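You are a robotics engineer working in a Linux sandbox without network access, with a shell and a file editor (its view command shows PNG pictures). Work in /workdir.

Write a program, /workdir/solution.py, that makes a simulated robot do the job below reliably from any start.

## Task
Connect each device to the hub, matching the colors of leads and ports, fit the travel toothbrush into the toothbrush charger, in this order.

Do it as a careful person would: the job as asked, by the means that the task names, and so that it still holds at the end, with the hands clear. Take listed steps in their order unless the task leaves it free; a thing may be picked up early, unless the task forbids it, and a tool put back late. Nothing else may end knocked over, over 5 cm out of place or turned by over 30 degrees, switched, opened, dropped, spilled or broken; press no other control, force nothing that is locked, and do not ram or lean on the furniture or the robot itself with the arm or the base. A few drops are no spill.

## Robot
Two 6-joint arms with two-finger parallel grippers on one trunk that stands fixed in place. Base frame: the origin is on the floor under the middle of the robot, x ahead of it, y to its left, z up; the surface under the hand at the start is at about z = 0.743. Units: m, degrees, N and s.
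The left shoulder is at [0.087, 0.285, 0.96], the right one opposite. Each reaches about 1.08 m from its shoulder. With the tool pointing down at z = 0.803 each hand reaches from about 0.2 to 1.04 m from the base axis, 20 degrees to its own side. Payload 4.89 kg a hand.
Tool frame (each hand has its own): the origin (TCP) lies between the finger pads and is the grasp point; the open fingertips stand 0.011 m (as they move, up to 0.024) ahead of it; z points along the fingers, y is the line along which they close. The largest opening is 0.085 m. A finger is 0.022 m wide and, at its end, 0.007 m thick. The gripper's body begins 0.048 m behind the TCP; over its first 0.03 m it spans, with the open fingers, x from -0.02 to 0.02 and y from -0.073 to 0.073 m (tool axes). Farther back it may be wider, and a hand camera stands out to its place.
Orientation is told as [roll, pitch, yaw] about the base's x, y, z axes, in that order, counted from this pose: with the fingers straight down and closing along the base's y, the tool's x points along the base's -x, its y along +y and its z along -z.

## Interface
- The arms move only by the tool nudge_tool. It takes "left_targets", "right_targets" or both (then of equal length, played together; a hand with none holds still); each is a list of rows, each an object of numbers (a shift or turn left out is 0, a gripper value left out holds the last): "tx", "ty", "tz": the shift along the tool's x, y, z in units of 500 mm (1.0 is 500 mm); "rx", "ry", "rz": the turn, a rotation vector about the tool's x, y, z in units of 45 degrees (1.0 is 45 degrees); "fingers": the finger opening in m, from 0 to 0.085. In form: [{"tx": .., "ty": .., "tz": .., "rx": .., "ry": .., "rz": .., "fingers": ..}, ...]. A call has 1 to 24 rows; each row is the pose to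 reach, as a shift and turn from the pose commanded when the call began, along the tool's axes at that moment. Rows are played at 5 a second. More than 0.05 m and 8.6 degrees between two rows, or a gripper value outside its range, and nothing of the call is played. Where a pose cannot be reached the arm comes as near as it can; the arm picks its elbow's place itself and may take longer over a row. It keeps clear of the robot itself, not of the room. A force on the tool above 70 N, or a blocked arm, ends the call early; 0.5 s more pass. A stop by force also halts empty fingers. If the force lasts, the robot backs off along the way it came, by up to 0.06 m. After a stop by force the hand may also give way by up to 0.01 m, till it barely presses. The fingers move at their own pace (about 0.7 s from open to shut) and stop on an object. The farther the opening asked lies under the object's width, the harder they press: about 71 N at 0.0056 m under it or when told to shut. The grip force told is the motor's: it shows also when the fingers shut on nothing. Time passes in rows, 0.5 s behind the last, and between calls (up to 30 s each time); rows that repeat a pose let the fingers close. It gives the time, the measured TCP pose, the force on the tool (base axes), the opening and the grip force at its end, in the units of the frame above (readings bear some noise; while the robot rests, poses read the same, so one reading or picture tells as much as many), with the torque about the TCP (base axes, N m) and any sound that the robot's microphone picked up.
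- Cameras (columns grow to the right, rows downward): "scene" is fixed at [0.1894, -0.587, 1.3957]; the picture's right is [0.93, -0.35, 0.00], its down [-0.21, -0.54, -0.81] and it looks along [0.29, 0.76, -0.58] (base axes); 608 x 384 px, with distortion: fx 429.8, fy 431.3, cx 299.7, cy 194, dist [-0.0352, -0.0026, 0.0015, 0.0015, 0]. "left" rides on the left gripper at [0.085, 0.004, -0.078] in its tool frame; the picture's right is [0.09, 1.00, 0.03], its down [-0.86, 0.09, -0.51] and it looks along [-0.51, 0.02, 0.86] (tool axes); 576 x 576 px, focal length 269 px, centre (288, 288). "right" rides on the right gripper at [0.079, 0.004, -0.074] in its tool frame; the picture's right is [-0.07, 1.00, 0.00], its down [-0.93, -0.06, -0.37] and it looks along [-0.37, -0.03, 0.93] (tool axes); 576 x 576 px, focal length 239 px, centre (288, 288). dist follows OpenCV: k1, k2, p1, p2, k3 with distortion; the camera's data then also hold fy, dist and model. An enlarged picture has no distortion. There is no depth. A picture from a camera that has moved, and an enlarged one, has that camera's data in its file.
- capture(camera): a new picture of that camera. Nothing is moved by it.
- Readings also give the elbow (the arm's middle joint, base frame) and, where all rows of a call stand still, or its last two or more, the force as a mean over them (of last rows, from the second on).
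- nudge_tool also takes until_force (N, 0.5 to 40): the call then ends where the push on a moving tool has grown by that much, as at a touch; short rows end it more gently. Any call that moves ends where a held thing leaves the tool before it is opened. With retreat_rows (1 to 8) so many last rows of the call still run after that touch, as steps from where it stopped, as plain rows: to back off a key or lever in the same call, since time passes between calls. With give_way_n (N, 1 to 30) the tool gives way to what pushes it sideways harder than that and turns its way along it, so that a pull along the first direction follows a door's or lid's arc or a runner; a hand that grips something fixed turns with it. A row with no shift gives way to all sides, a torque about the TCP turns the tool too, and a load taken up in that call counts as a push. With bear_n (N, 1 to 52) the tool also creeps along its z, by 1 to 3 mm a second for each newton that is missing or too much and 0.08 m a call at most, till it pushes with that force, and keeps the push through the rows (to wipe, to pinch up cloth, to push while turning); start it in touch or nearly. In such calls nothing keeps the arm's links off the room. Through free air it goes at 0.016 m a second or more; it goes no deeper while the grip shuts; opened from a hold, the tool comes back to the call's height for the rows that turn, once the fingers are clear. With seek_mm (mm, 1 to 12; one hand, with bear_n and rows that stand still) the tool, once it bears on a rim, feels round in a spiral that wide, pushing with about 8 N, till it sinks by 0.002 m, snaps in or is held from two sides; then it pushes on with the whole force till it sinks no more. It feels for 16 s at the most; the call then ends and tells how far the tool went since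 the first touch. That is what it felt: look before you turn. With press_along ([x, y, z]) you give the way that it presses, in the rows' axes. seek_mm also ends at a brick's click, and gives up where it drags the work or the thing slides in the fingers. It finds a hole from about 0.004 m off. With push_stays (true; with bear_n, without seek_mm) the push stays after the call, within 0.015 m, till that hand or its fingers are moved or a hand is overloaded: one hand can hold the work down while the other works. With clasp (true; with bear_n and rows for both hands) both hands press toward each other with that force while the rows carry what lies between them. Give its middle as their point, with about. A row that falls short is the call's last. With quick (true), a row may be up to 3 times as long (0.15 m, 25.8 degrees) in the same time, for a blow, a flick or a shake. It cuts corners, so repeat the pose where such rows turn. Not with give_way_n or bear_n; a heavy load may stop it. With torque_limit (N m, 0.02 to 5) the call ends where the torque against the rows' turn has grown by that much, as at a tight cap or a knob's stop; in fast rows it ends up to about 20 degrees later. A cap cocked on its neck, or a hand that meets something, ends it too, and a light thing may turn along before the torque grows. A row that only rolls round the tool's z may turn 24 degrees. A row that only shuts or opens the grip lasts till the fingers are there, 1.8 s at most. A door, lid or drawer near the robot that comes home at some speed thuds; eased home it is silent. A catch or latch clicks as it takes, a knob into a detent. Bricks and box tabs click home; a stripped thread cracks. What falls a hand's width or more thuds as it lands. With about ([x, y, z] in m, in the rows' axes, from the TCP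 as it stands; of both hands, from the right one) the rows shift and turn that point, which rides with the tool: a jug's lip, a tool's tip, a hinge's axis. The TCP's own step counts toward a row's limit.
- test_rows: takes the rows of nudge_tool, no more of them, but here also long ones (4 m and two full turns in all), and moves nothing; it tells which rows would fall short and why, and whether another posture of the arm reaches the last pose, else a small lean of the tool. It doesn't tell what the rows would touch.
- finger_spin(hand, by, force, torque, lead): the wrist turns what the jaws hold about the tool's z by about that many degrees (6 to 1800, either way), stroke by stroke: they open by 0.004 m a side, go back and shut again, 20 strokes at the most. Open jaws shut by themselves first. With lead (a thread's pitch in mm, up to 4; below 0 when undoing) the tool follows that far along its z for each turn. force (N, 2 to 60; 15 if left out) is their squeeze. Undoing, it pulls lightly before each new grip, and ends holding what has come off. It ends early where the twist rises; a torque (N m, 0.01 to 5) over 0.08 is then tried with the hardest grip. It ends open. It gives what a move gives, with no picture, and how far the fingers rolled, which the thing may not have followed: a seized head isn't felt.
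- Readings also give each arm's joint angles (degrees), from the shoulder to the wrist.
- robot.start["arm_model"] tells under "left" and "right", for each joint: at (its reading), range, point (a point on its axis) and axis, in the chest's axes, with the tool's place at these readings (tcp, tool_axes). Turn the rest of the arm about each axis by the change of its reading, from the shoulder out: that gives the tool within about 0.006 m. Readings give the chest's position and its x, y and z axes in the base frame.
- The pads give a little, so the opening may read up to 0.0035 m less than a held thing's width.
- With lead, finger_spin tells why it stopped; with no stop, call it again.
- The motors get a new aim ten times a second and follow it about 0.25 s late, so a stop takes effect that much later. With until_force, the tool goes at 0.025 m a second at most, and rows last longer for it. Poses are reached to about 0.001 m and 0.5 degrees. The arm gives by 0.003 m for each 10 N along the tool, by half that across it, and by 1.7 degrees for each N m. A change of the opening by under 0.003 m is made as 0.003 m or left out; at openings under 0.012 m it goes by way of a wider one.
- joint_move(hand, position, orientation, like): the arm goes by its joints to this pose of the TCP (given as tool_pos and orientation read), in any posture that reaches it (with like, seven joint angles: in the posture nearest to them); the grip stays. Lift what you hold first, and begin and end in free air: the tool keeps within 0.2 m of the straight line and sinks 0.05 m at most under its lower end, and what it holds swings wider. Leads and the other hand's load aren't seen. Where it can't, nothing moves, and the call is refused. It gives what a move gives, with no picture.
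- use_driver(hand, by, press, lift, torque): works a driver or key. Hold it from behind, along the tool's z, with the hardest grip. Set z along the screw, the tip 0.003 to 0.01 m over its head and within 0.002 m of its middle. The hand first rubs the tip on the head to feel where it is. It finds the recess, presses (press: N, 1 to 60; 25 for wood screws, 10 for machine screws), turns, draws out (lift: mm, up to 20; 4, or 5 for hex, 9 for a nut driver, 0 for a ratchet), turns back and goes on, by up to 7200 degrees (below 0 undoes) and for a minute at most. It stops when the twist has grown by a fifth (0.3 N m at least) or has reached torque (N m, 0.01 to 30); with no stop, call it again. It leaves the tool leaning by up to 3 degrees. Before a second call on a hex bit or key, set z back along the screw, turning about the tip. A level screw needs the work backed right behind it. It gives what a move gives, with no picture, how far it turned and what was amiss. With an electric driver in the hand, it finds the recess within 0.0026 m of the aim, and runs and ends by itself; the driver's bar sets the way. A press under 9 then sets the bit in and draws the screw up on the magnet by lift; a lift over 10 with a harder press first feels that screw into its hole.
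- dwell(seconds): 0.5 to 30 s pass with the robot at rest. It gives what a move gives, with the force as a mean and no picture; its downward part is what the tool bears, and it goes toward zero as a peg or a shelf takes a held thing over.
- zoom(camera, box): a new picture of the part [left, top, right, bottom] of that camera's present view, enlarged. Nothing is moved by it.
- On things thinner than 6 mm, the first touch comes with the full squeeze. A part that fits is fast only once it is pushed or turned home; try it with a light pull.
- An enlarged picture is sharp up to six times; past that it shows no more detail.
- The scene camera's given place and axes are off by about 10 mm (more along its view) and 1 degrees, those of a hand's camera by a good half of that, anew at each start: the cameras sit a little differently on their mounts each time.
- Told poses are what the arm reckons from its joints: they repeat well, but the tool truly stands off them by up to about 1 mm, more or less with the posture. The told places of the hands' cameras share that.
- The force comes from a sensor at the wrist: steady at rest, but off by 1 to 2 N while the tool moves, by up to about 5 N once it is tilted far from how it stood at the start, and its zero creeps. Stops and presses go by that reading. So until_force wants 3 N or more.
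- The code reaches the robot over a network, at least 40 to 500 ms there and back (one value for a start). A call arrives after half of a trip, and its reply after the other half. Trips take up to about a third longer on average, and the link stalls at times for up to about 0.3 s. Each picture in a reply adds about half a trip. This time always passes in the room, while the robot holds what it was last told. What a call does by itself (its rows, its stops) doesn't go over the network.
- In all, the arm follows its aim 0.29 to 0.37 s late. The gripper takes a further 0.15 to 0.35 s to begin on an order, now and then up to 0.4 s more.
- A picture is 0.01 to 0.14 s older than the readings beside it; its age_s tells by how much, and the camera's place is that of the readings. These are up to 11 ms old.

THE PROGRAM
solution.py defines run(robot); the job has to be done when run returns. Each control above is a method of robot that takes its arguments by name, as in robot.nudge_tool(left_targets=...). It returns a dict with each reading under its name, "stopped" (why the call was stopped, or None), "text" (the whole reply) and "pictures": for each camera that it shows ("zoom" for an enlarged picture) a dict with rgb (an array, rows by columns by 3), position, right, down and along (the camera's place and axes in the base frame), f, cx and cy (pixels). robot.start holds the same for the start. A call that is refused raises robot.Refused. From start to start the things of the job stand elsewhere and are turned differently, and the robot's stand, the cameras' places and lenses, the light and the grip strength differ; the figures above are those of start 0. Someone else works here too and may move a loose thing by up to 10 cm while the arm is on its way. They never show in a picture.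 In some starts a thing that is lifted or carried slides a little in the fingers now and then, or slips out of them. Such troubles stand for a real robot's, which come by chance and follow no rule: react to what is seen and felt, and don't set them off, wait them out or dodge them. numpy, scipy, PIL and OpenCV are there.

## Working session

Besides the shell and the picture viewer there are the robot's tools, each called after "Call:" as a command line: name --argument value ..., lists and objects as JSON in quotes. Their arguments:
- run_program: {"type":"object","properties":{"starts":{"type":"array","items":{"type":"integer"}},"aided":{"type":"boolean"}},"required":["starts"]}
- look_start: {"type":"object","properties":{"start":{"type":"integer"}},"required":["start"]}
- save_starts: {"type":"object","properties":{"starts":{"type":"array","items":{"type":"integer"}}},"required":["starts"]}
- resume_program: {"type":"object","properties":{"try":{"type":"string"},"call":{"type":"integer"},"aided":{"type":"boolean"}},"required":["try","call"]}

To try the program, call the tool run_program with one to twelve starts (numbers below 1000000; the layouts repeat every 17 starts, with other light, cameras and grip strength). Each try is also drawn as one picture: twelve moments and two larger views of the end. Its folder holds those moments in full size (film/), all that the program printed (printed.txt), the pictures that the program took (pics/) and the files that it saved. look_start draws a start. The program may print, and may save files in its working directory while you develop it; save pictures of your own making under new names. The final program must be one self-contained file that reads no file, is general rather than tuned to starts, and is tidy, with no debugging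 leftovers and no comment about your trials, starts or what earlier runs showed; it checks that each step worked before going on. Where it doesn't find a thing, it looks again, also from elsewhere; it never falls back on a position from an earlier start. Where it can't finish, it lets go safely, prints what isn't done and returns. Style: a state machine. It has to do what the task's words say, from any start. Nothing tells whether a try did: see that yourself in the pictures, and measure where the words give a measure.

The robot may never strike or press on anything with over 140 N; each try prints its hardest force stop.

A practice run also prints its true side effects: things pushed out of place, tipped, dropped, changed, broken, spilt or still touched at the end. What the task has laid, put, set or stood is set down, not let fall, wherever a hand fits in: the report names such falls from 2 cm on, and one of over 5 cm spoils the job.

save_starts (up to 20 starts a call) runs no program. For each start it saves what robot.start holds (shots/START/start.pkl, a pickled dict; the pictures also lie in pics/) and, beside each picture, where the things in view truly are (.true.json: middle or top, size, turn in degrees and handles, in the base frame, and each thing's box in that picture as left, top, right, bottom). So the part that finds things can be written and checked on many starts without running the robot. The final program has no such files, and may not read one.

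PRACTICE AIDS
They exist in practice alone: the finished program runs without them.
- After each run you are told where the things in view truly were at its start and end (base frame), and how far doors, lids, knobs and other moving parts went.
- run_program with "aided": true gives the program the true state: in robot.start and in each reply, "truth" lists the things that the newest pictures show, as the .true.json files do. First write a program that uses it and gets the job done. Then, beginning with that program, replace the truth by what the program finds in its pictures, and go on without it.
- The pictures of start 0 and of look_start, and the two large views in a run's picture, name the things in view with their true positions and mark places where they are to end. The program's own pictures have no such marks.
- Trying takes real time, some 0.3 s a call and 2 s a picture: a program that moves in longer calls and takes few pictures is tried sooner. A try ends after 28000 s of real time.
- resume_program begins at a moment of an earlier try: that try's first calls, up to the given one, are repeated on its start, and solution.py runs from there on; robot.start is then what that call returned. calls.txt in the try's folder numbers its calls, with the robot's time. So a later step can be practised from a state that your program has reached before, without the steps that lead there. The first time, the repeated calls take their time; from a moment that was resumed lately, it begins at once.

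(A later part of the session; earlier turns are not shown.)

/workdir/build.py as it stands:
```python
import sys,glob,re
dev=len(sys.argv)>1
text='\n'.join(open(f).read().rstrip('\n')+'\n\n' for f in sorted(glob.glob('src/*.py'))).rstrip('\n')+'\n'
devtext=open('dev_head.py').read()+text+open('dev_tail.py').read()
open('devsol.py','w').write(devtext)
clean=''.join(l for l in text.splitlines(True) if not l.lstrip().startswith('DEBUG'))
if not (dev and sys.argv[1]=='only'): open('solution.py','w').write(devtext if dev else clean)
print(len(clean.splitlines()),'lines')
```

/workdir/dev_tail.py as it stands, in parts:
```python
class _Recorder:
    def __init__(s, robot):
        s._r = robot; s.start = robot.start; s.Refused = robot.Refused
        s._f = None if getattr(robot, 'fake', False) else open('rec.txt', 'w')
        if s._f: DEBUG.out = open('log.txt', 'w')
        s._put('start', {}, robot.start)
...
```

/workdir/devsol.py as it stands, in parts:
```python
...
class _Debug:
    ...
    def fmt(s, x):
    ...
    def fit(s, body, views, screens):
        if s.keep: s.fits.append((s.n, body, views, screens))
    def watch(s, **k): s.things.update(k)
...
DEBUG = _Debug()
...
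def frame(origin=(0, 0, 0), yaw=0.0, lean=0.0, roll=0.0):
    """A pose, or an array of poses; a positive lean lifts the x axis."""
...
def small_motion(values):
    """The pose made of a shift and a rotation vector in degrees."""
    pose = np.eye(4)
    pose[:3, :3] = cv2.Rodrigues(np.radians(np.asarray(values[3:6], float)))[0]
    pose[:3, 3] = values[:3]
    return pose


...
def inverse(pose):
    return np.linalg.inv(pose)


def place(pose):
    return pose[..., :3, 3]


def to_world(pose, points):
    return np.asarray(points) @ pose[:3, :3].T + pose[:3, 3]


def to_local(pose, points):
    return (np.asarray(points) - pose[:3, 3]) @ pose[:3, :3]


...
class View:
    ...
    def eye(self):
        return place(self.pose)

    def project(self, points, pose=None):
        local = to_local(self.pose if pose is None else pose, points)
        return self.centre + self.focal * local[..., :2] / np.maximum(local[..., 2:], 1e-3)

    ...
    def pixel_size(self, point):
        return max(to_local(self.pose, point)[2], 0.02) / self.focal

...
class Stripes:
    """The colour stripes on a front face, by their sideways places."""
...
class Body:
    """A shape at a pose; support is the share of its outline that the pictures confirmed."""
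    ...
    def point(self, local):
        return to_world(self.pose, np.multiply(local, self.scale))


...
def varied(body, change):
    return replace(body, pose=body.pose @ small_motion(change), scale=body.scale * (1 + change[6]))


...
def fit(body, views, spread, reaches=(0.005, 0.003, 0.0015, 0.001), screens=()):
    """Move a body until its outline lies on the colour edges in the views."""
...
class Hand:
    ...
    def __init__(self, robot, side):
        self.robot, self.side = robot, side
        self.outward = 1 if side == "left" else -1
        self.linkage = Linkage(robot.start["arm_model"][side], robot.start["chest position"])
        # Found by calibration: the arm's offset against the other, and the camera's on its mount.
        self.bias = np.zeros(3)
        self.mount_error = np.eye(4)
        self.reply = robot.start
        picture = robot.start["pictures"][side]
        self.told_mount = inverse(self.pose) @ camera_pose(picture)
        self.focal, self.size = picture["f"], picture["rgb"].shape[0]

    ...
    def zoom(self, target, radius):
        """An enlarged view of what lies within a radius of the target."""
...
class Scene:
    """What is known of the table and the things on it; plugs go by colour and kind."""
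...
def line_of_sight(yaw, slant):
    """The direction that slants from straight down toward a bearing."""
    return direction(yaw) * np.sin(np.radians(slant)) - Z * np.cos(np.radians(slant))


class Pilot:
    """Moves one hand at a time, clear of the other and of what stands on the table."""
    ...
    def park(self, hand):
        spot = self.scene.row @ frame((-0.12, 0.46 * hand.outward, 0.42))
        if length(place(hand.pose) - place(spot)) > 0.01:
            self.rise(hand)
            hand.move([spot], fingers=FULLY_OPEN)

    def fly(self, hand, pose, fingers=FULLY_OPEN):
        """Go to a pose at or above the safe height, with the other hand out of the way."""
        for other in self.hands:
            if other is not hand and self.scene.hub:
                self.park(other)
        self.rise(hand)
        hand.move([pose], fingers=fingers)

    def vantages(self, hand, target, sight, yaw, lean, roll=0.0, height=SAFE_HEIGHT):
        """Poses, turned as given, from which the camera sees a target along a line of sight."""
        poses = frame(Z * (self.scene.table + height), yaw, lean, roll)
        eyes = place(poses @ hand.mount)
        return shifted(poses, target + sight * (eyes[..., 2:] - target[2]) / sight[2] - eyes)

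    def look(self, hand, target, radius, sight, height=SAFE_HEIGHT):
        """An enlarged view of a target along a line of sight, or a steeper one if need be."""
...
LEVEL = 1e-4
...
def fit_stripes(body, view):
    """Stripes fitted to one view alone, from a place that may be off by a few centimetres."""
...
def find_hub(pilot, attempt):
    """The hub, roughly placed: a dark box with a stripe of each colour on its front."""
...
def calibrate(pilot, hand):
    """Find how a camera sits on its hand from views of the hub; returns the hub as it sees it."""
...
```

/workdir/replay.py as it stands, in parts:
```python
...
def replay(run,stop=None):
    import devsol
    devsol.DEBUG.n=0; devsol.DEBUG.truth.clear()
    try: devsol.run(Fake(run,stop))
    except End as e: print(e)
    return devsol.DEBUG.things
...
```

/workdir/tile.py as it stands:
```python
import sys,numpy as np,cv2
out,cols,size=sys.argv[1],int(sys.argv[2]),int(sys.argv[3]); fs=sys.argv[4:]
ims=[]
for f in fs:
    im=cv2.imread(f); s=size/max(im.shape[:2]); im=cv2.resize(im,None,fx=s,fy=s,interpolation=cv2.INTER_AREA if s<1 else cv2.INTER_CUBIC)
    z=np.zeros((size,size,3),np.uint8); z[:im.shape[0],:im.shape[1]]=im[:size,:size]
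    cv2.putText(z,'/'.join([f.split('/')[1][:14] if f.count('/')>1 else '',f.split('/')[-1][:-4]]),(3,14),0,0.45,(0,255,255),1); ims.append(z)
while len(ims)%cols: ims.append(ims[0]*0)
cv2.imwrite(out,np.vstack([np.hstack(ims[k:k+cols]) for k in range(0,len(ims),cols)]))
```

View /workdir/v/t.png

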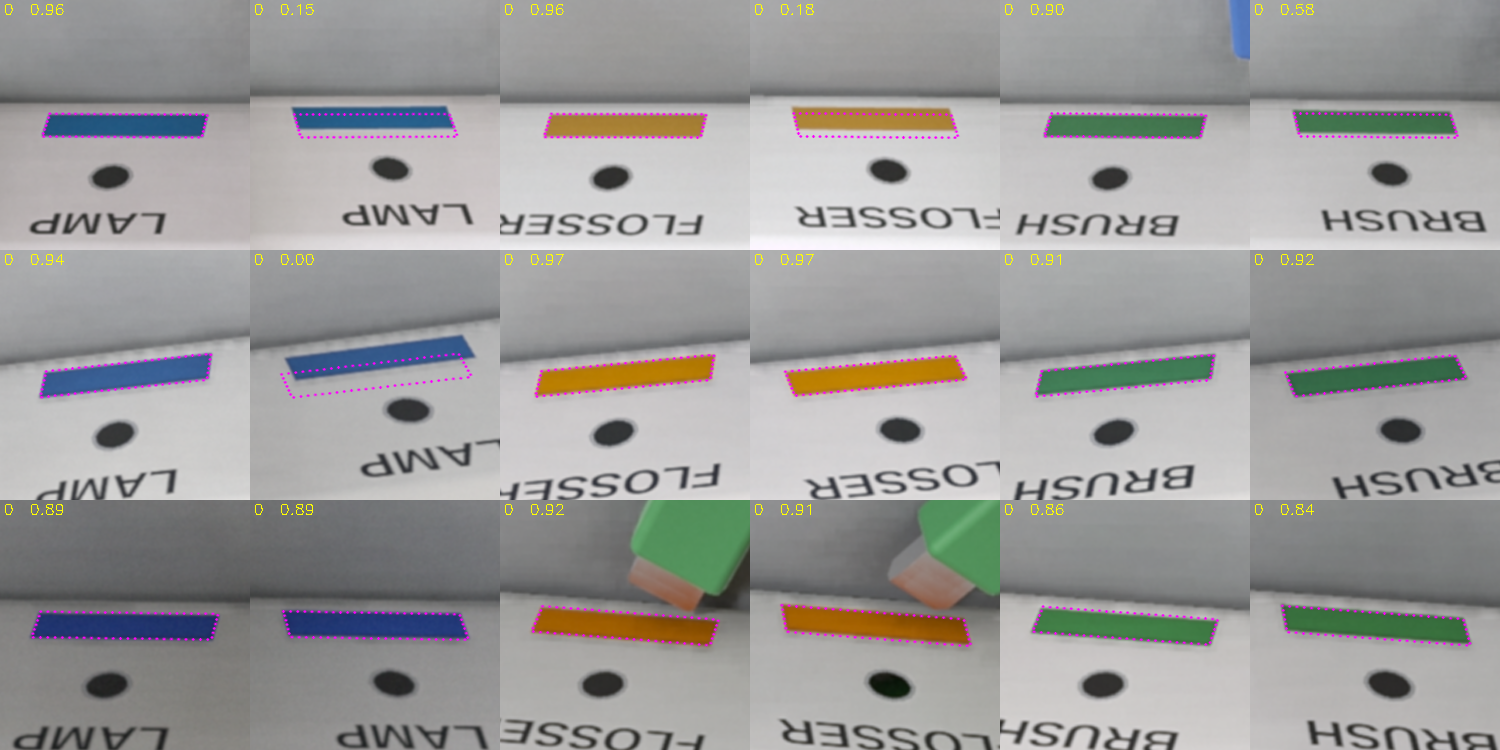

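```bash
cd /workdir && for f in runs/008_start17/pics/05[029]_zoom.json runs/008_start17/pics/061_zoom.json runs/008_start33/pics/05[02]_zoom.json; do cat $f; echo; done; cp src/9_job.py job_stage1.py; cat > src/9_job.py <<'EOF'
def run(robot):
    scene = Scene()
    pilot = Pilot(robot, scene)
    DEBUG.watch(scene=scene, pilot=pilot)
    scene.hub = find_hub(pilot, 0)
    hand = pilot.hands[1]
    scene.hub = calibrate(pilot, hand)
    DEBUG('hub', scene.hub, hand.mount_error)
    guess = Body(Stripes({'blue': 0.}), scene.hub.pose @ frame(-0.185 * Y))
    for yaw in (0, -25, 25, 0):
        view = pilot.look(hand, place(guess.pose), 0.04, line_of_sight(scene.facing + yaw, 40))
        DEBUG('pose', hand.pose, hand.reply['right_joint angles'])
        DEBUG('  cam now vs end of move', inverse(hand.pose @ hand.told_mount) @ view.told)
        first = view
        for k in range(3):
            d = fit(guess, [view], (0.005, 0.005, 0.00001, LEVEL, LEVEL, 0.3, 0.05))
            DEBUG('  ', k, d, inverse(first.told) @ view.told)
            if k < 2:
                hand.reply = robot.dwell(seconds=0.5)
                view = hand.zoom(place(guess.pose), 0.04)
EOF
python3 build.py dev
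```

```text
{"position": [0.4076, -0.0247, 1.0388], "right": [-0.0858, 0.9955, 0.04], "down": [0.6523, 0.0257, 0.7576], "along": [0.7531, 0.091, -0.6516], "f": 1488.4, "cx": 768.0, "cy": 606.0, "age_s": 0.037}
{"position": [0.421, -0.2221, 1.0378], "right": [-0.0801, 0.9958, 0.0454], "down": [0.651, 0.0179, 0.7589], "along": [0.7548, 0.0903, -0.6497], "f": 1488.4, "cx": -90.0, "cy": 606.0, "age_s": 0.022}
{"position": [0.3861, 0.4592, 1.036], "right": [-0.0375, 0.9991, -0.0201], "down": [0.6035, 0.0387, 0.7965], "along": [0.7965, 0.0178, -0.6043], "f": 1420.6, "cx": 660.0, "cy": 696.0, "age_s": 0.027}
{"position": [0.3989, 0.2671, 1.0363], "right": [-0.0436, 0.9987, -0.0241], "down": [0.608, 0.0456, 0.7926], "along": [0.7927, 0.0199, -0.6093], "f": 1420.6, "cx": -174.0, "cy": 684.0, "age_s": 0.022}
{"position": [0.2897, -0.1368, 1.0244], "right": [0.1987, 0.9795, -0.0305], "down": [0.5924, -0.0952, 0.8], "along": [0.7807, -0.1771, -0.5992], "f": 1729.3, "cx": 534.0, "cy": 756.0, "age_s": 0.099}
{"position": [0.2651, -0.3423, 1.0471], "right": [0.1997, 0.9798, -0.0039], "down": [0.7482, -0.1499, 0.6463], "along": [0.6327, -0.132, -0.763], "f": 1729.3, "cx": -420.0, "cy": 462.0, "age_s": 0.108}
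1003 lines
```

Call:
run_program --starts '[33]'

```text
start 33: the program ran to its end; ended at 59 s after 46 calls; force stops 0; side effects: none; picture: runs/009_start33/film.png
truly, at the start (base frame, m): green lead middle [0.344, 0.272, 0.733]; green flat plug middle [0.487, 0.329, 0.738], turned -100.0 degrees; green round plug middle [0.412, 0.133, 0.738], turned -124.0 degrees; orange lead middle [0.319, -0.321, 0.733]; orange flat plug middle [0.412, -0.281, 0.738], turned -136.0 degrees; orange round plug middle [0.443, -0.439, 0.738], turned -113.0 degrees; blue lead middle [0.299, -0.02, 0.733]; blue flat plug middle [0.414, 0.092, 0.738], turned -70.0 degrees; blue round plug middle [0.421, -0.083, 0.738], turned -84.0 degrees; travel toothbrush middle [0.589, -0.395, 0.821], turned -91.0 degrees; toothbrush charger top [0.556, 0.117, 0.78], turned -92.0 degrees
truly, at the end (base frame, m): green lead middle [0.344, 0.272, 0.733]; green flat plug middle [0.487, 0.329, 0.738], turned -100.0 degrees; green round plug middle [0.412, 0.133, 0.738], turned -124.0 degrees; orange lead middle [0.319, -0.321, 0.733]; orange flat plug middle [0.412, -0.281, 0.738], turned -136.0 degrees; orange round plug middle [0.443, -0.439, 0.738], turned -113.0 degrees; blue lead middle [0.299, -0.02, 0.733]; blue flat plug middle [0.414, 0.092, 0.738], turned -70.0 degrees; blue round plug middle [0.421, -0.083, 0.738], turned -84.0 degrees; travel toothbrush middle [0.589, -0.395, 0.821], turned -91.0 degrees; toothbrush charger top [0.556, 0.117, 0.78], turned -92.0 degrees
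[21 36s] hub <[513.2, -56.7, 742.1] ylr [-1.8, -0.0, -0.0] sc 1.023 sup 0.98> [-3.3, 2.1, 4.3] ylr [-0.4, 0.4, -0.4]
[24 40s] pose [335.8, -193.5, 991.4] ylr [28.2, 12.1, 0.0] (15.4 -26.6 0 136.3 121.6 87.3 -12.6)
[24 40s]   cam now vs end of move [0.2, 0.4, 0.2] ylr [0.0, -0.0, -0.0]
[24 40s]    0 <[506.6, -241.2, 742.1] ylr [-1.8, -0.0, -0.0] sc 1.007 sup 0.94> [0.0, 0.0, 0.0] ylr [-0.0, -0.0, -0.0]
[26 42s]    1 <[506.5, -241.3, 742.1] ylr [-1.8, -0.0, -0.0] sc 1.006 sup 0.94> [0.0, 0.0, 0.0] ylr [0.0, 0.0, -0.0]
[28 43s]    2 <[506.5, -241.3, 742.1] ylr [-1.8, -0.0, -0.0] sc 1.007 sup 0.94> [0.0, 0.0, 0.0] ylr [0.0, 0.0, -0.0]
[30 45s] pose [371.6, -109.5, 991.4] ylr [13.5, 11.9, 0.0] (29 -10.4 0 126.1 127.1 93.2 15.2)
[30 45s]   cam now vs end of move [-0.1, -0.0, -0.1] ylr [0.0, 0.0, 0.0]
[30 45s]    0 <[507.1, -241.6, 742.1] ylr [-1.9, -0.0, -0.0] sc 1.008 sup 0.94> [0.0, -0.0, 0.0] ylr [0.0, 0.0, -0.0]
[32 47s]    1 <[507.0, -241.6, 742.1] ylr [-1.9, -0.0, -0.0] sc 1.007 sup 0.94> [0.0, -0.1, 0.1] ylr [-0.0, -0.0, 0.0]
[34 48s]    2 <[507.0, -241.6, 742.1] ylr [-1.9, -0.0, -0.0] sc 1.008 sup 0.95> [0.0, -0.1, 0.1] ylr [-0.0, -0.0, 0.0]
[36 51s] pose [365.3, -348.5, 991.9] ylr [-2.2, 11.8, 0.0] (-14.3 -35.7 0 139.9 115.7 87.5 -11.8)
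[36 51s]   cam now vs end of move [-0.2, 0.3, -0.3] ylr [0.0, -0.0, 0.1]
[36 51s]    0 <[504.6, -242.0, 742.1] ylr [-1.7, -0.0, -0.0] sc 0.997 sup 0.95> [0.0, 0.0, 0.0] ylr [0.0, -0.0, -0.0]
[38 52s]    1 <[504.7, -241.9, 742.1] ylr [-1.7, -0.0, -0.0] sc 0.997 sup 0.95> [-0.0, 0.1, 0.1] ylr [0.0, 0.0, -0.0]
[40 54s]    2 <[504.6, -241.9, 742.1] ylr [-1.7, -0.0, -0.0] sc 0.997 sup 0.95> [0.0, 0.0, 0.0] ylr [0.0, 0.0, 0.0]
[42 56s] pose [329.3, -286.2, 991.3] ylr [-31.6, 12.4, -0.1] (6.6 -33.4 0 138.8 115 97.7 37.7)
[42 56s]   cam now vs end of move [0.2, 0.5, -0.0] ylr [0.0, -0.0, 0.1]
[42 56s]    0 <[505.5, -241.0, 742.1] ylr [-1.8, -0.0, -0.0] sc 1.001 sup 0.94> [0.0, 0.0, 0.0] ylr [0.0, -0.0, 0.0]
[44 57s]    1 <[505.5, -241.1, 742.1] ylr [-1.8, -0.0, -0.0] sc 1.001 sup 0.94> [-0.1, 0.0, 0.0] ylr [-0.0, -0.0, 0.0]
[46 59s]    2 <[505.5, -241.1, 742.1] ylr [-1.8, -0.0, -0.0] sc 1.000 sup 0.94> [-0.1, 0.0, 0.0] ylr [-0.0, -0.0, 0.0]
[46 59s] cpu 3.735
```

```bash
cd /workdir && ls -la runs/009_start33; cat runs/009_start33/log.txt
```

```text
total 1388
drwxr-xr-x  4 agent agent    4096 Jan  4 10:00 .
drwxr-xr-x 14 agent agent    4096 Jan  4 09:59 ..
-rw-r--r--  1 agent agent     785 Jan  1  1970 calls.txt
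drwxr-xr-x  2 agent agent    4096 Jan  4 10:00 film
-rw-r--r--  1 agent agent 1346775 Jan  1  1970 film.png
drwxr-xr-x  2 agent agent    4096 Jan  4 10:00 pics
-rw-r--r--  1 agent agent    2226 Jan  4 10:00 printed.txt
-rw-r--r--  1 agent agent   46719 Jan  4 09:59 solution.pycat: runs/009_start33/log.txt: No such file or directory
```

```bash
cd /workdir && sed -i "s/getattr(robot, 'fake', False)/type(robot).__name__ == 'Fake'/" dev_tail.py && cat > src/9_job.py <<'EOF'
def run(robot):
    scene = Scene()
    pilot = Pilot(robot, scene)
    data = []
    DEBUG.watch(scene=scene, pilot=pilot, data=data)
    scene.hub = find_hub(pilot, 0)
    views = [(0, 30, 0, 5, 0), (-35, 40, -70, 25, 0), (-35, 42, 0, 15, 0), (-15, 40, 35, 25, -20), (-10, 40, -10, 25, -22), (0, 40, 0, 42, 0),
             (10, 40, 10, 25, 22), (15, 40, -35, 25, 20), (35, 42, 0, 15, 0), (35, 40, 70, 25, 0), (0, 40, 0, 25, 0)]
    for hand in pilot.hands:
        for bearing_, slant, yaw, lean, roll in views:
            sight = line_of_sight(scene.facing + bearing_, slant)
            pilot.fly(hand, pilot.vantages(hand, place(scene.hub.pose), sight, scene.facing + yaw, lean, roll))
            data.append((hand, scene.hub, hand.zoom(place(scene.hub.pose), 0.09), hand.reply))
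        for colour, y in (('blue', -0.185), ('orange', 0.305)):
            guess = Body(Stripes({colour: 0.}), scene.hub.pose @ frame(y * Y))
            for yaw in (-25, 0, 25):
                data.append((hand, guess, pilot.look(hand, place(guess.pose), 0.04, line_of_sight(scene.facing + yaw, 40)), hand.reply))
    pilot.look(hand, to_world(scene.row, (-0.14, 0, 0)), 0.27, line_of_sight(scene.facing, 8), 0.42)
    for hand in pilot.hands:
        pilot.park(hand)
    for hand in pilot.hands:
        hand.zoom(to_world(scene.row, (-0.1, 0.33 * hand.outward, 0)), 0.28)
EOF
python3 build.py dev
```

```text
1009 lines
```

Call:
run_program --starts '[33,17,20]' --aided true

```text
start 33: the program ran to its end; ended at 131 s after 81 calls; force stops 0; side effects: none; picture: runs/010_start33/film.png
truly, at the start (base frame, m): green lead middle [0.344, 0.272, 0.733]; green flat plug middle [0.487, 0.329, 0.738], turned -100.0 degrees; green round plug middle [0.412, 0.133, 0.738], turned -124.0 degrees; orange lead middle [0.319, -0.321, 0.733]; orange flat plug middle [0.412, -0.281, 0.738], turned -136.0 degrees; orange round plug middle [0.443, -0.439, 0.738], turned -113.0 degrees; blue lead middle [0.299, -0.02, 0.733]; blue flat plug middle [0.414, 0.092, 0.738], turned -70.0 degrees; blue round plug middle [0.421, -0.083, 0.738], turned -84.0 degrees; travel toothbrush middle [0.589, -0.395, 0.821], turned -91.0 degrees; toothbrush charger top [0.556, 0.117, 0.78], turned -92.0 degrees
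truly, at the end (base frame, m): green lead middle [0.344, 0.272, 0.733]; green flat plug middle [0.487, 0.329, 0.738], turned -100.0 degrees; green round plug middle [0.412, 0.133, 0.738], turned -124.0 degrees; orange lead middle [0.319, -0.321, 0.733]; orange flat plug middle [0.412, -0.281, 0.738], turned -136.0 degrees; orange round plug middle [0.443, -0.439, 0.738], turned -113.0 degrees; blue lead middle [0.299, -0.02, 0.733]; blue flat plug middle [0.414, 0.092, 0.738], turned -70.0 degrees; blue round plug middle [0.421, -0.083, 0.738], turned -84.0 degrees; travel toothbrush middle [0.589, -0.395, 0.821], turned -91.0 degrees; toothbrush charger top [0.556, 0.117, 0.78], turned -92.0 degrees

start 17: the program ran to its end; ended at 106 s after 70 calls; force stops 0; side effects: none; picture: runs/010_start17/film.png
truly, at the start (base frame, m): green lead middle [0.366, 0.258, 0.746]; green flat plug middle [0.373, 0.449, 0.749], turned -25.0 degrees; green round plug middle [0.493, 0.234, 0.749], turned -34.0 degrees; orange lead middle [0.485, -0.159, 0.746]; orange flat plug middle [0.604, -0.067, 0.749], turned -69.0 degrees; orange round plug middle [0.598, -0.235, 0.749], turned -91.0 degrees; blue lead middle [0.47, 0.195, 0.746]; blue flat plug middle [0.578, 0.286, 0.749], turned -92.0 degrees; blue round plug middle [0.591, 0.108, 0.749], turned -113.0 degrees; travel toothbrush middle [0.618, -0.187, 0.825], turned -69.0 degrees; toothbrush charger top [0.641, 0.259, 0.788], turned -86.0 degrees
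truly, at the end (base frame, m): green lead middle [0.366, 0.258, 0.746]; green flat plug middle [0.373, 0.449, 0.749], turned -25.0 degrees; green round plug middle [0.493, 0.234, 0.749], turned -34.0 degrees; orange lead middle [0.485, -0.159, 0.746]; orange flat plug middle [0.604, -0.067, 0.749], turned -69.0 degrees; orange round plug middle [0.598, -0.235, 0.749], turned -91.0 degrees; blue lead middle [0.47, 0.195, 0.746]; blue flat plug middle [0.578, 0.286, 0.749], turned -92.0 degrees; blue round plug middle [0.591, 0.108, 0.749], turned -113.0 degrees; travel toothbrush middle [0.618, -0.187, 0.825], turned -69.0 degrees; toothbrush charger top [0.641, 0.259, 0.788], turned -86.0 degrees
Traceback (most recent call last):
  File "solution.py", line 1068, in run
    try: _run(_Recorder(robot))
         ~~~~^^^^^^^^^^^^^^^^^^
  File "solution.py", line 1037, in run
    data.append((hand, guess, pilot.look(hand, place(guess.pose), 0.04, line_of_sight(scene.facing + yaw, 40)), hand.reply))
                              ~~~~~~~~~~^^^^^^^^^^^^^^^^^^^^^^^^^^^^^^^^^^^^^^^^^^^^^^^^^^^^^^^^^^^^^^^^^^^^^^
  File "solution.py", line 881, in look
    raise Setback(f"the {hand.side} hand cannot get a view of {np.round(target, 2)}")
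<run_path>.Setback: the right hand cannot get a view of [0.61 0.38 0.75]

start 20: the program ran to its end; ended at 131 s after 81 calls; force stops 0; side effects: none; picture: runs/010_start20/film.png
truly, at the start (base frame, m): green lead middle [0.374, 0.366, 0.733]; green flat plug middle [0.487, 0.441, 0.737], turned -108.0 degrees; green round plug middle [0.481, 0.228, 0.737], turned -122.0 degrees; orange lead middle [0.341, 0.025, 0.734]; orange flat plug middle [0.476, 0.09, 0.737], turned -111.0 degrees; orange round plug middle [0.41, -0.14, 0.737], turned -141.0 degrees; blue lead middle [0.361, -0.018, 0.733]; blue flat plug middle [0.354, 0.179, 0.737], turned -3.0 degrees; blue round plug middle [0.474, -0.046, 0.737], turned -21.0 degrees; travel toothbrush middle [0.689, -0.238, 0.815], turned -97.0 degrees; toothbrush charger top [0.583, 0.244, 0.777], turned -88.0 degrees
truly, at the end (base frame, m): green lead middle [0.374, 0.366, 0.733]; green flat plug middle [0.487, 0.441, 0.737], turned -108.0 degrees; green round plug middle [0.481, 0.228, 0.737], turned -122.0 degrees; orange lead middle [0.341, 0.025, 0.734]; orange flat plug middle [0.476, 0.09, 0.737], turned -111.0 degrees; orange round plug middle [0.41, -0.14, 0.737], turned -141.0 degrees; blue lead middle [0.361, -0.018, 0.733]; blue flat plug middle [0.354, 0.179, 0.737], turned -3.0 degrees; blue round plug middle [0.474, -0.046, 0.737], turned -21.0 degrees; travel toothbrush middle [0.689, -0.238, 0.815], turned -97.0 degrees; toothbrush charger top [0.583, 0.244, 0.777], turned -88.0 degrees
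```

```bash
cd /workdir && ls -la runs/010_start33; cat runs/010_start*/log.txt
```

```text
total 1620
drwxr-xr-x  4 agent agent    4096 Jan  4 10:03 .
drwxr-xr-x 17 agent agent    4096 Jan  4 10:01 ..
-rw-r--r--  1 agent agent    1474 Jan  1  1970 calls.txt
drwxr-xr-x  2 agent agent    4096 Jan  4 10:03 film
-rw-r--r--  1 agent agent 1403403 Jan  1  1970 film.png
-rw-r--r--  1 agent agent      20 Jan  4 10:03 log.txt
drwxr-xr-x  2 agent agent    4096 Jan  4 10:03 pics
-rw-r--r--  1 agent agent       0 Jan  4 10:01 printed.txt
-rw-r--r--  1 agent agent  178277 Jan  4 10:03 rec.txt
-rw-r--r--  1 agent agent   47137 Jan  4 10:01 solution.py
[70 106s] cpu 4.41
[81 130s] cpu 5.221
[81 130s] cpu 4.945
```

```bash
cd /workdir && cat > t2.py <<'EOF'
import replay,sys
from devsol import *
from scipy.optimize import least_squares
def joints(model,q,chest):
    T=np.eye(4); out=[]
    for a,p,x,qq in zip(model['at'],model['point'],model['axis'],q):
        x=np.array(x); p=np.array(p)+chest
        if not x.any(): continue
        out.append((to_world(T,p),T[:3,:3]@x))
        T=T@frame(p)@small_motion(np.r_[0,0,0,x*(qq-a)])@frame(-p)
    return out
for run in sys.argv[1:]:
    th=replay.replay(run); start=th['pilot'].hands[0].robot.start
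    for hand in th['pilot'].hands:
        obs=[]
        for h,b,v,rep in th['data']:
            if h is not hand: continue
            s=fit_stripes(b,v)
            if s.support<0.5: print('lost'); continue
            pts=np.array([Y*y for y in b.shape.places.values()])
            name='hub' if len(pts)==3 else list(b.shape.places)[0]
            obs.append((name,b,v,pts,v.project(s.point(pts)),joints(start['arm_model'][h.side],rep[h.side+'_joint angles'],np.array(start['chest position']))))
        def res(x,use,prior=True):
            r=[]
            for name,b,v,pts,px,J in obs:
                if name=='hub': P=varied(b,np.r_[x[:3]/1e3,0,0,x[3],x[4]/100]).point(pts)
                else: P=b.point(pts)+x[slice(5,8) if name=='blue' else slice(8,11)]/1e3
                pose=v.told@small_motion(np.r_[x[11:14]/1e3,x[14:17]])
                if 'j' in use:
                    for (p,a),d in list(zip(J,x[17:23]))[::-1]: pose=frame(p)@small_motion(np.r_[0,0,0,a*d])@frame(-p)@pose
                q=v.project(P,pose)
                if 'f' in use:
                    u=(q-v.centre)/v.focal; q=v.centre+v.focal*(u*(1+x[23]/100+x[24]/100*(u**2).sum(1,keepdims=True))+x[25:27]/100)
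                r.append((q-px)*v.pixel_size(P[0])*1e3)
            if not prior: return r
            return np.r_[np.concatenate(r).ravel()/0.1,x[17:23]/0.1,x[23:27]/2,x[:11]/100]
        for use in ('','j','f'):
            o=least_squares(res,np.zeros(27),args=(use,)); x=o.x; r=res(x,use,False)
            hub=varied(obs[0][1],np.r_[x[:3]/1e3,0,0,x[3],x[4]/100])
            dv=[to_local(hub.pose,place(b.pose)+x[sl]/1e3)*1e3 for nm,sl in (('blue',slice(5,8)),('orange',slice(8,11))) for b in [o_[1] for o_ in obs if o_[0]==nm][:1]]
            print(run[4:],hand.side[0],use.ljust(2),'rms %.2f'%np.sqrt(np.mean(np.concatenate(r)**2)),DEBUG.fmt(hub.pose)[:34],'%.3f'%hub.scale,np.round(x[11:17],2).tolist(),np.round(dv,1).tolist(),np.round(x[17:23] if use=='j' else x[23:27],2).tolist() if use else '')
EOF
python3 t2.py 010_start33 010_start17 010_start20 2>&1 | grep -v -E "^ |Traceback|Setback|^$|cpu"
```

```text
start33 l    rms 0.10 [513.6, -56.3, 741.8] ylr [-2.1, 0 1.023 [0.52, 1.95, 3.19, -0.5, 0.44, 0.56] [[-0.3, -185.0, 0.2], [0.6, 305.3, -0.7]] 
start33 l j  rms 0.09 [513.3, -56.5, 742.1] ylr [-2.1, 0 1.023 [0.85, 1.98, 3.14, -0.5, 0.39, 0.57] [[-0.4, -184.9, 0.2], [0.5, 305.3, -0.7]] [0.01, 0.02, -0.08, -0.1, -0.01, 0.01]
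start33 l f  rms 0.09 [513.6, -56.3, 741.7] ylr [-2.1, 0 1.023 [0.87, 1.9, 1.83, -0.54, 0.46, 0.55] [[-0.4, -185.0, 0.2], [0.6, 305.3, -0.7]] [0.36, 0.02, 0.14, 0.07]
start33 r    rms 0.22 [513.5, -57.0, 742.0] ylr [-2.2, 0 1.024 [-5.14, 2.27, 3.92, -0.45, -0.25, -0.03] [[-0.3, -185.1, 0.1], [-0.5, 305.2, 0.6]] 
start33 r j  rms 0.13 [513.2, -55.8, 742.2] ylr [-2.1, 0 1.024 [-5.01, 1.98, 3.87, -0.49, -0.23, -0.07] [[0.0, -185.1, 0.0], [-0.6, 305.0, 0.5]] [0.02, 0.04, -0.1, -0.06, -0.08, -0.01]
start33 r f  rms 0.21 [513.5, -57.1, 741.9] ylr [-2.2, 0 1.024 [-5.29, 1.71, 2.73, -0.33, -0.3, -0.04] [[-0.2, -185.1, 0.1], [-0.6, 305.2, 0.7]] [0.33, 0.41, -0.13, -0.35]
start17 l    rms 0.18 [617.6, 81.7, 752.9] ylr [3.7, 0.0 0.928 [5.55, -7.35, 5.72, -0.22, 0.53, -0.51] [[-0.3, -184.9, -0.2], [0.3, 304.3, 0.6]] 
start17 l j  rms 0.12 [618.4, 82.4, 753.6] ylr [3.7, 0.0 0.930 [6.2, -7.68, 5.72, -0.26, 0.46, -0.55] [[-0.5, -185.1, 0.2], [-0.2, 304.6, 0.4]] [0.01, -0.04, -0.09, -0.1, 0.09, -0.01]
start17 l f  rms 0.16 [617.5, 81.7, 753.0] ylr [3.7, 0.0 0.928 [4.46, -7.2, 6.63, -0.23, 0.42, -0.51] [[-0.4, -184.9, -0.2], [0.4, 304.4, 0.6]] [-0.3, -0.04, -0.51, 0.05]
start17 r    rms 0.19 [619.2, 81.5, 753.3] ylr [3.7, 0.0 0.929 [-0.64, -1.25, 6.01, 0.33, -0.15, -0.56] [[-0.3, -185.2, -0.1]] 
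start17 r j  rms 0.10 [618.9, 82.4, 751.7] ylr [3.7, 0.0 0.929 [0.34, -1.19, 6.17, 0.35, -0.28, -0.61] [[-0.2, -185.1, 0.3]] [0.01, 0.08, 0.13, 0.24, -0.08, 0.0]
start17 r f  rms 0.17 [619.2, 81.5, 753.3] ylr [3.7, 0.0 0.929 [-1.95, -1.35, 5.65, 0.38, -0.25, -0.56] [[-0.4, -185.1, 0.0]] [0.09, 0.25, -0.55, -0.13]
start20 l    rms 0.24 [554.1, 66.2, 741.4] ylr [2.5, 0.0 0.999 [3.51, -2.89, -8.37, 0.81, 0.34, 0.61] [[1.9, -184.7, -1.4], [2.7, 304.5, -0.4]] 
start20 l j  rms 0.07 [555.2, 67.5, 742.0] ylr [2.5, 0.0 1.000 [4.17, -3.13, -8.31, 0.78, 0.3, 0.54] [[1.8, -184.9, -0.9], [1.7, 304.8, -0.5]] [0.0, -0.13, 0.05, 0.01, 0.14, -0.01]
start20 l f  rms 0.23 [554.1, 66.1, 741.5] ylr [2.5, 0.0 0.999 [2.94, -2.43, -8.83, 0.63, 0.25, 0.61] [[2.0, -184.7, -1.5], [2.8, 304.6, -0.5]] [0.12, -0.36, -0.32, 0.44]
start20 r    rms 0.18 [555.7, 66.6, 740.7] ylr [2.4, 0.0 1.001 [-6.32, 1.4, 9.49, 0.36, 0.74, 0.59] [[1.4, -184.9, -0.6], [1.3, 304.8, -0.7]] 
start20 r j  rms 0.14 [556.7, 67.5, 739.6] ylr [2.5, 0.0 1.003 [-6.02, 1.33, 9.67, 0.37, 0.71, 0.58] [[1.6, -185.2, -0.5], [1.0, 305.0, -0.8]] [0.02, 0.13, -0.05, 0.12, 0.02, -0.03]
start20 r f  rms 0.18 [555.7, 66.7, 740.6] ylr [2.4, 0.0 1.001 [-5.93, 1.31, 8.04, 0.33, 0.77, 0.59] [[1.4, -185.0, -0.5], [1.3, 304.8, -0.7]] [0.38, 0.16, 0.19, 0.03]
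```

```bash
cd /workdir && python3 tile.py v/t.png 3 480 $(ls runs/010_start20/pics/*zoom.png | tail -3) $(ls runs/008_start24/pics/*zoom.png | tail -3)
```

```text
(no output)
```

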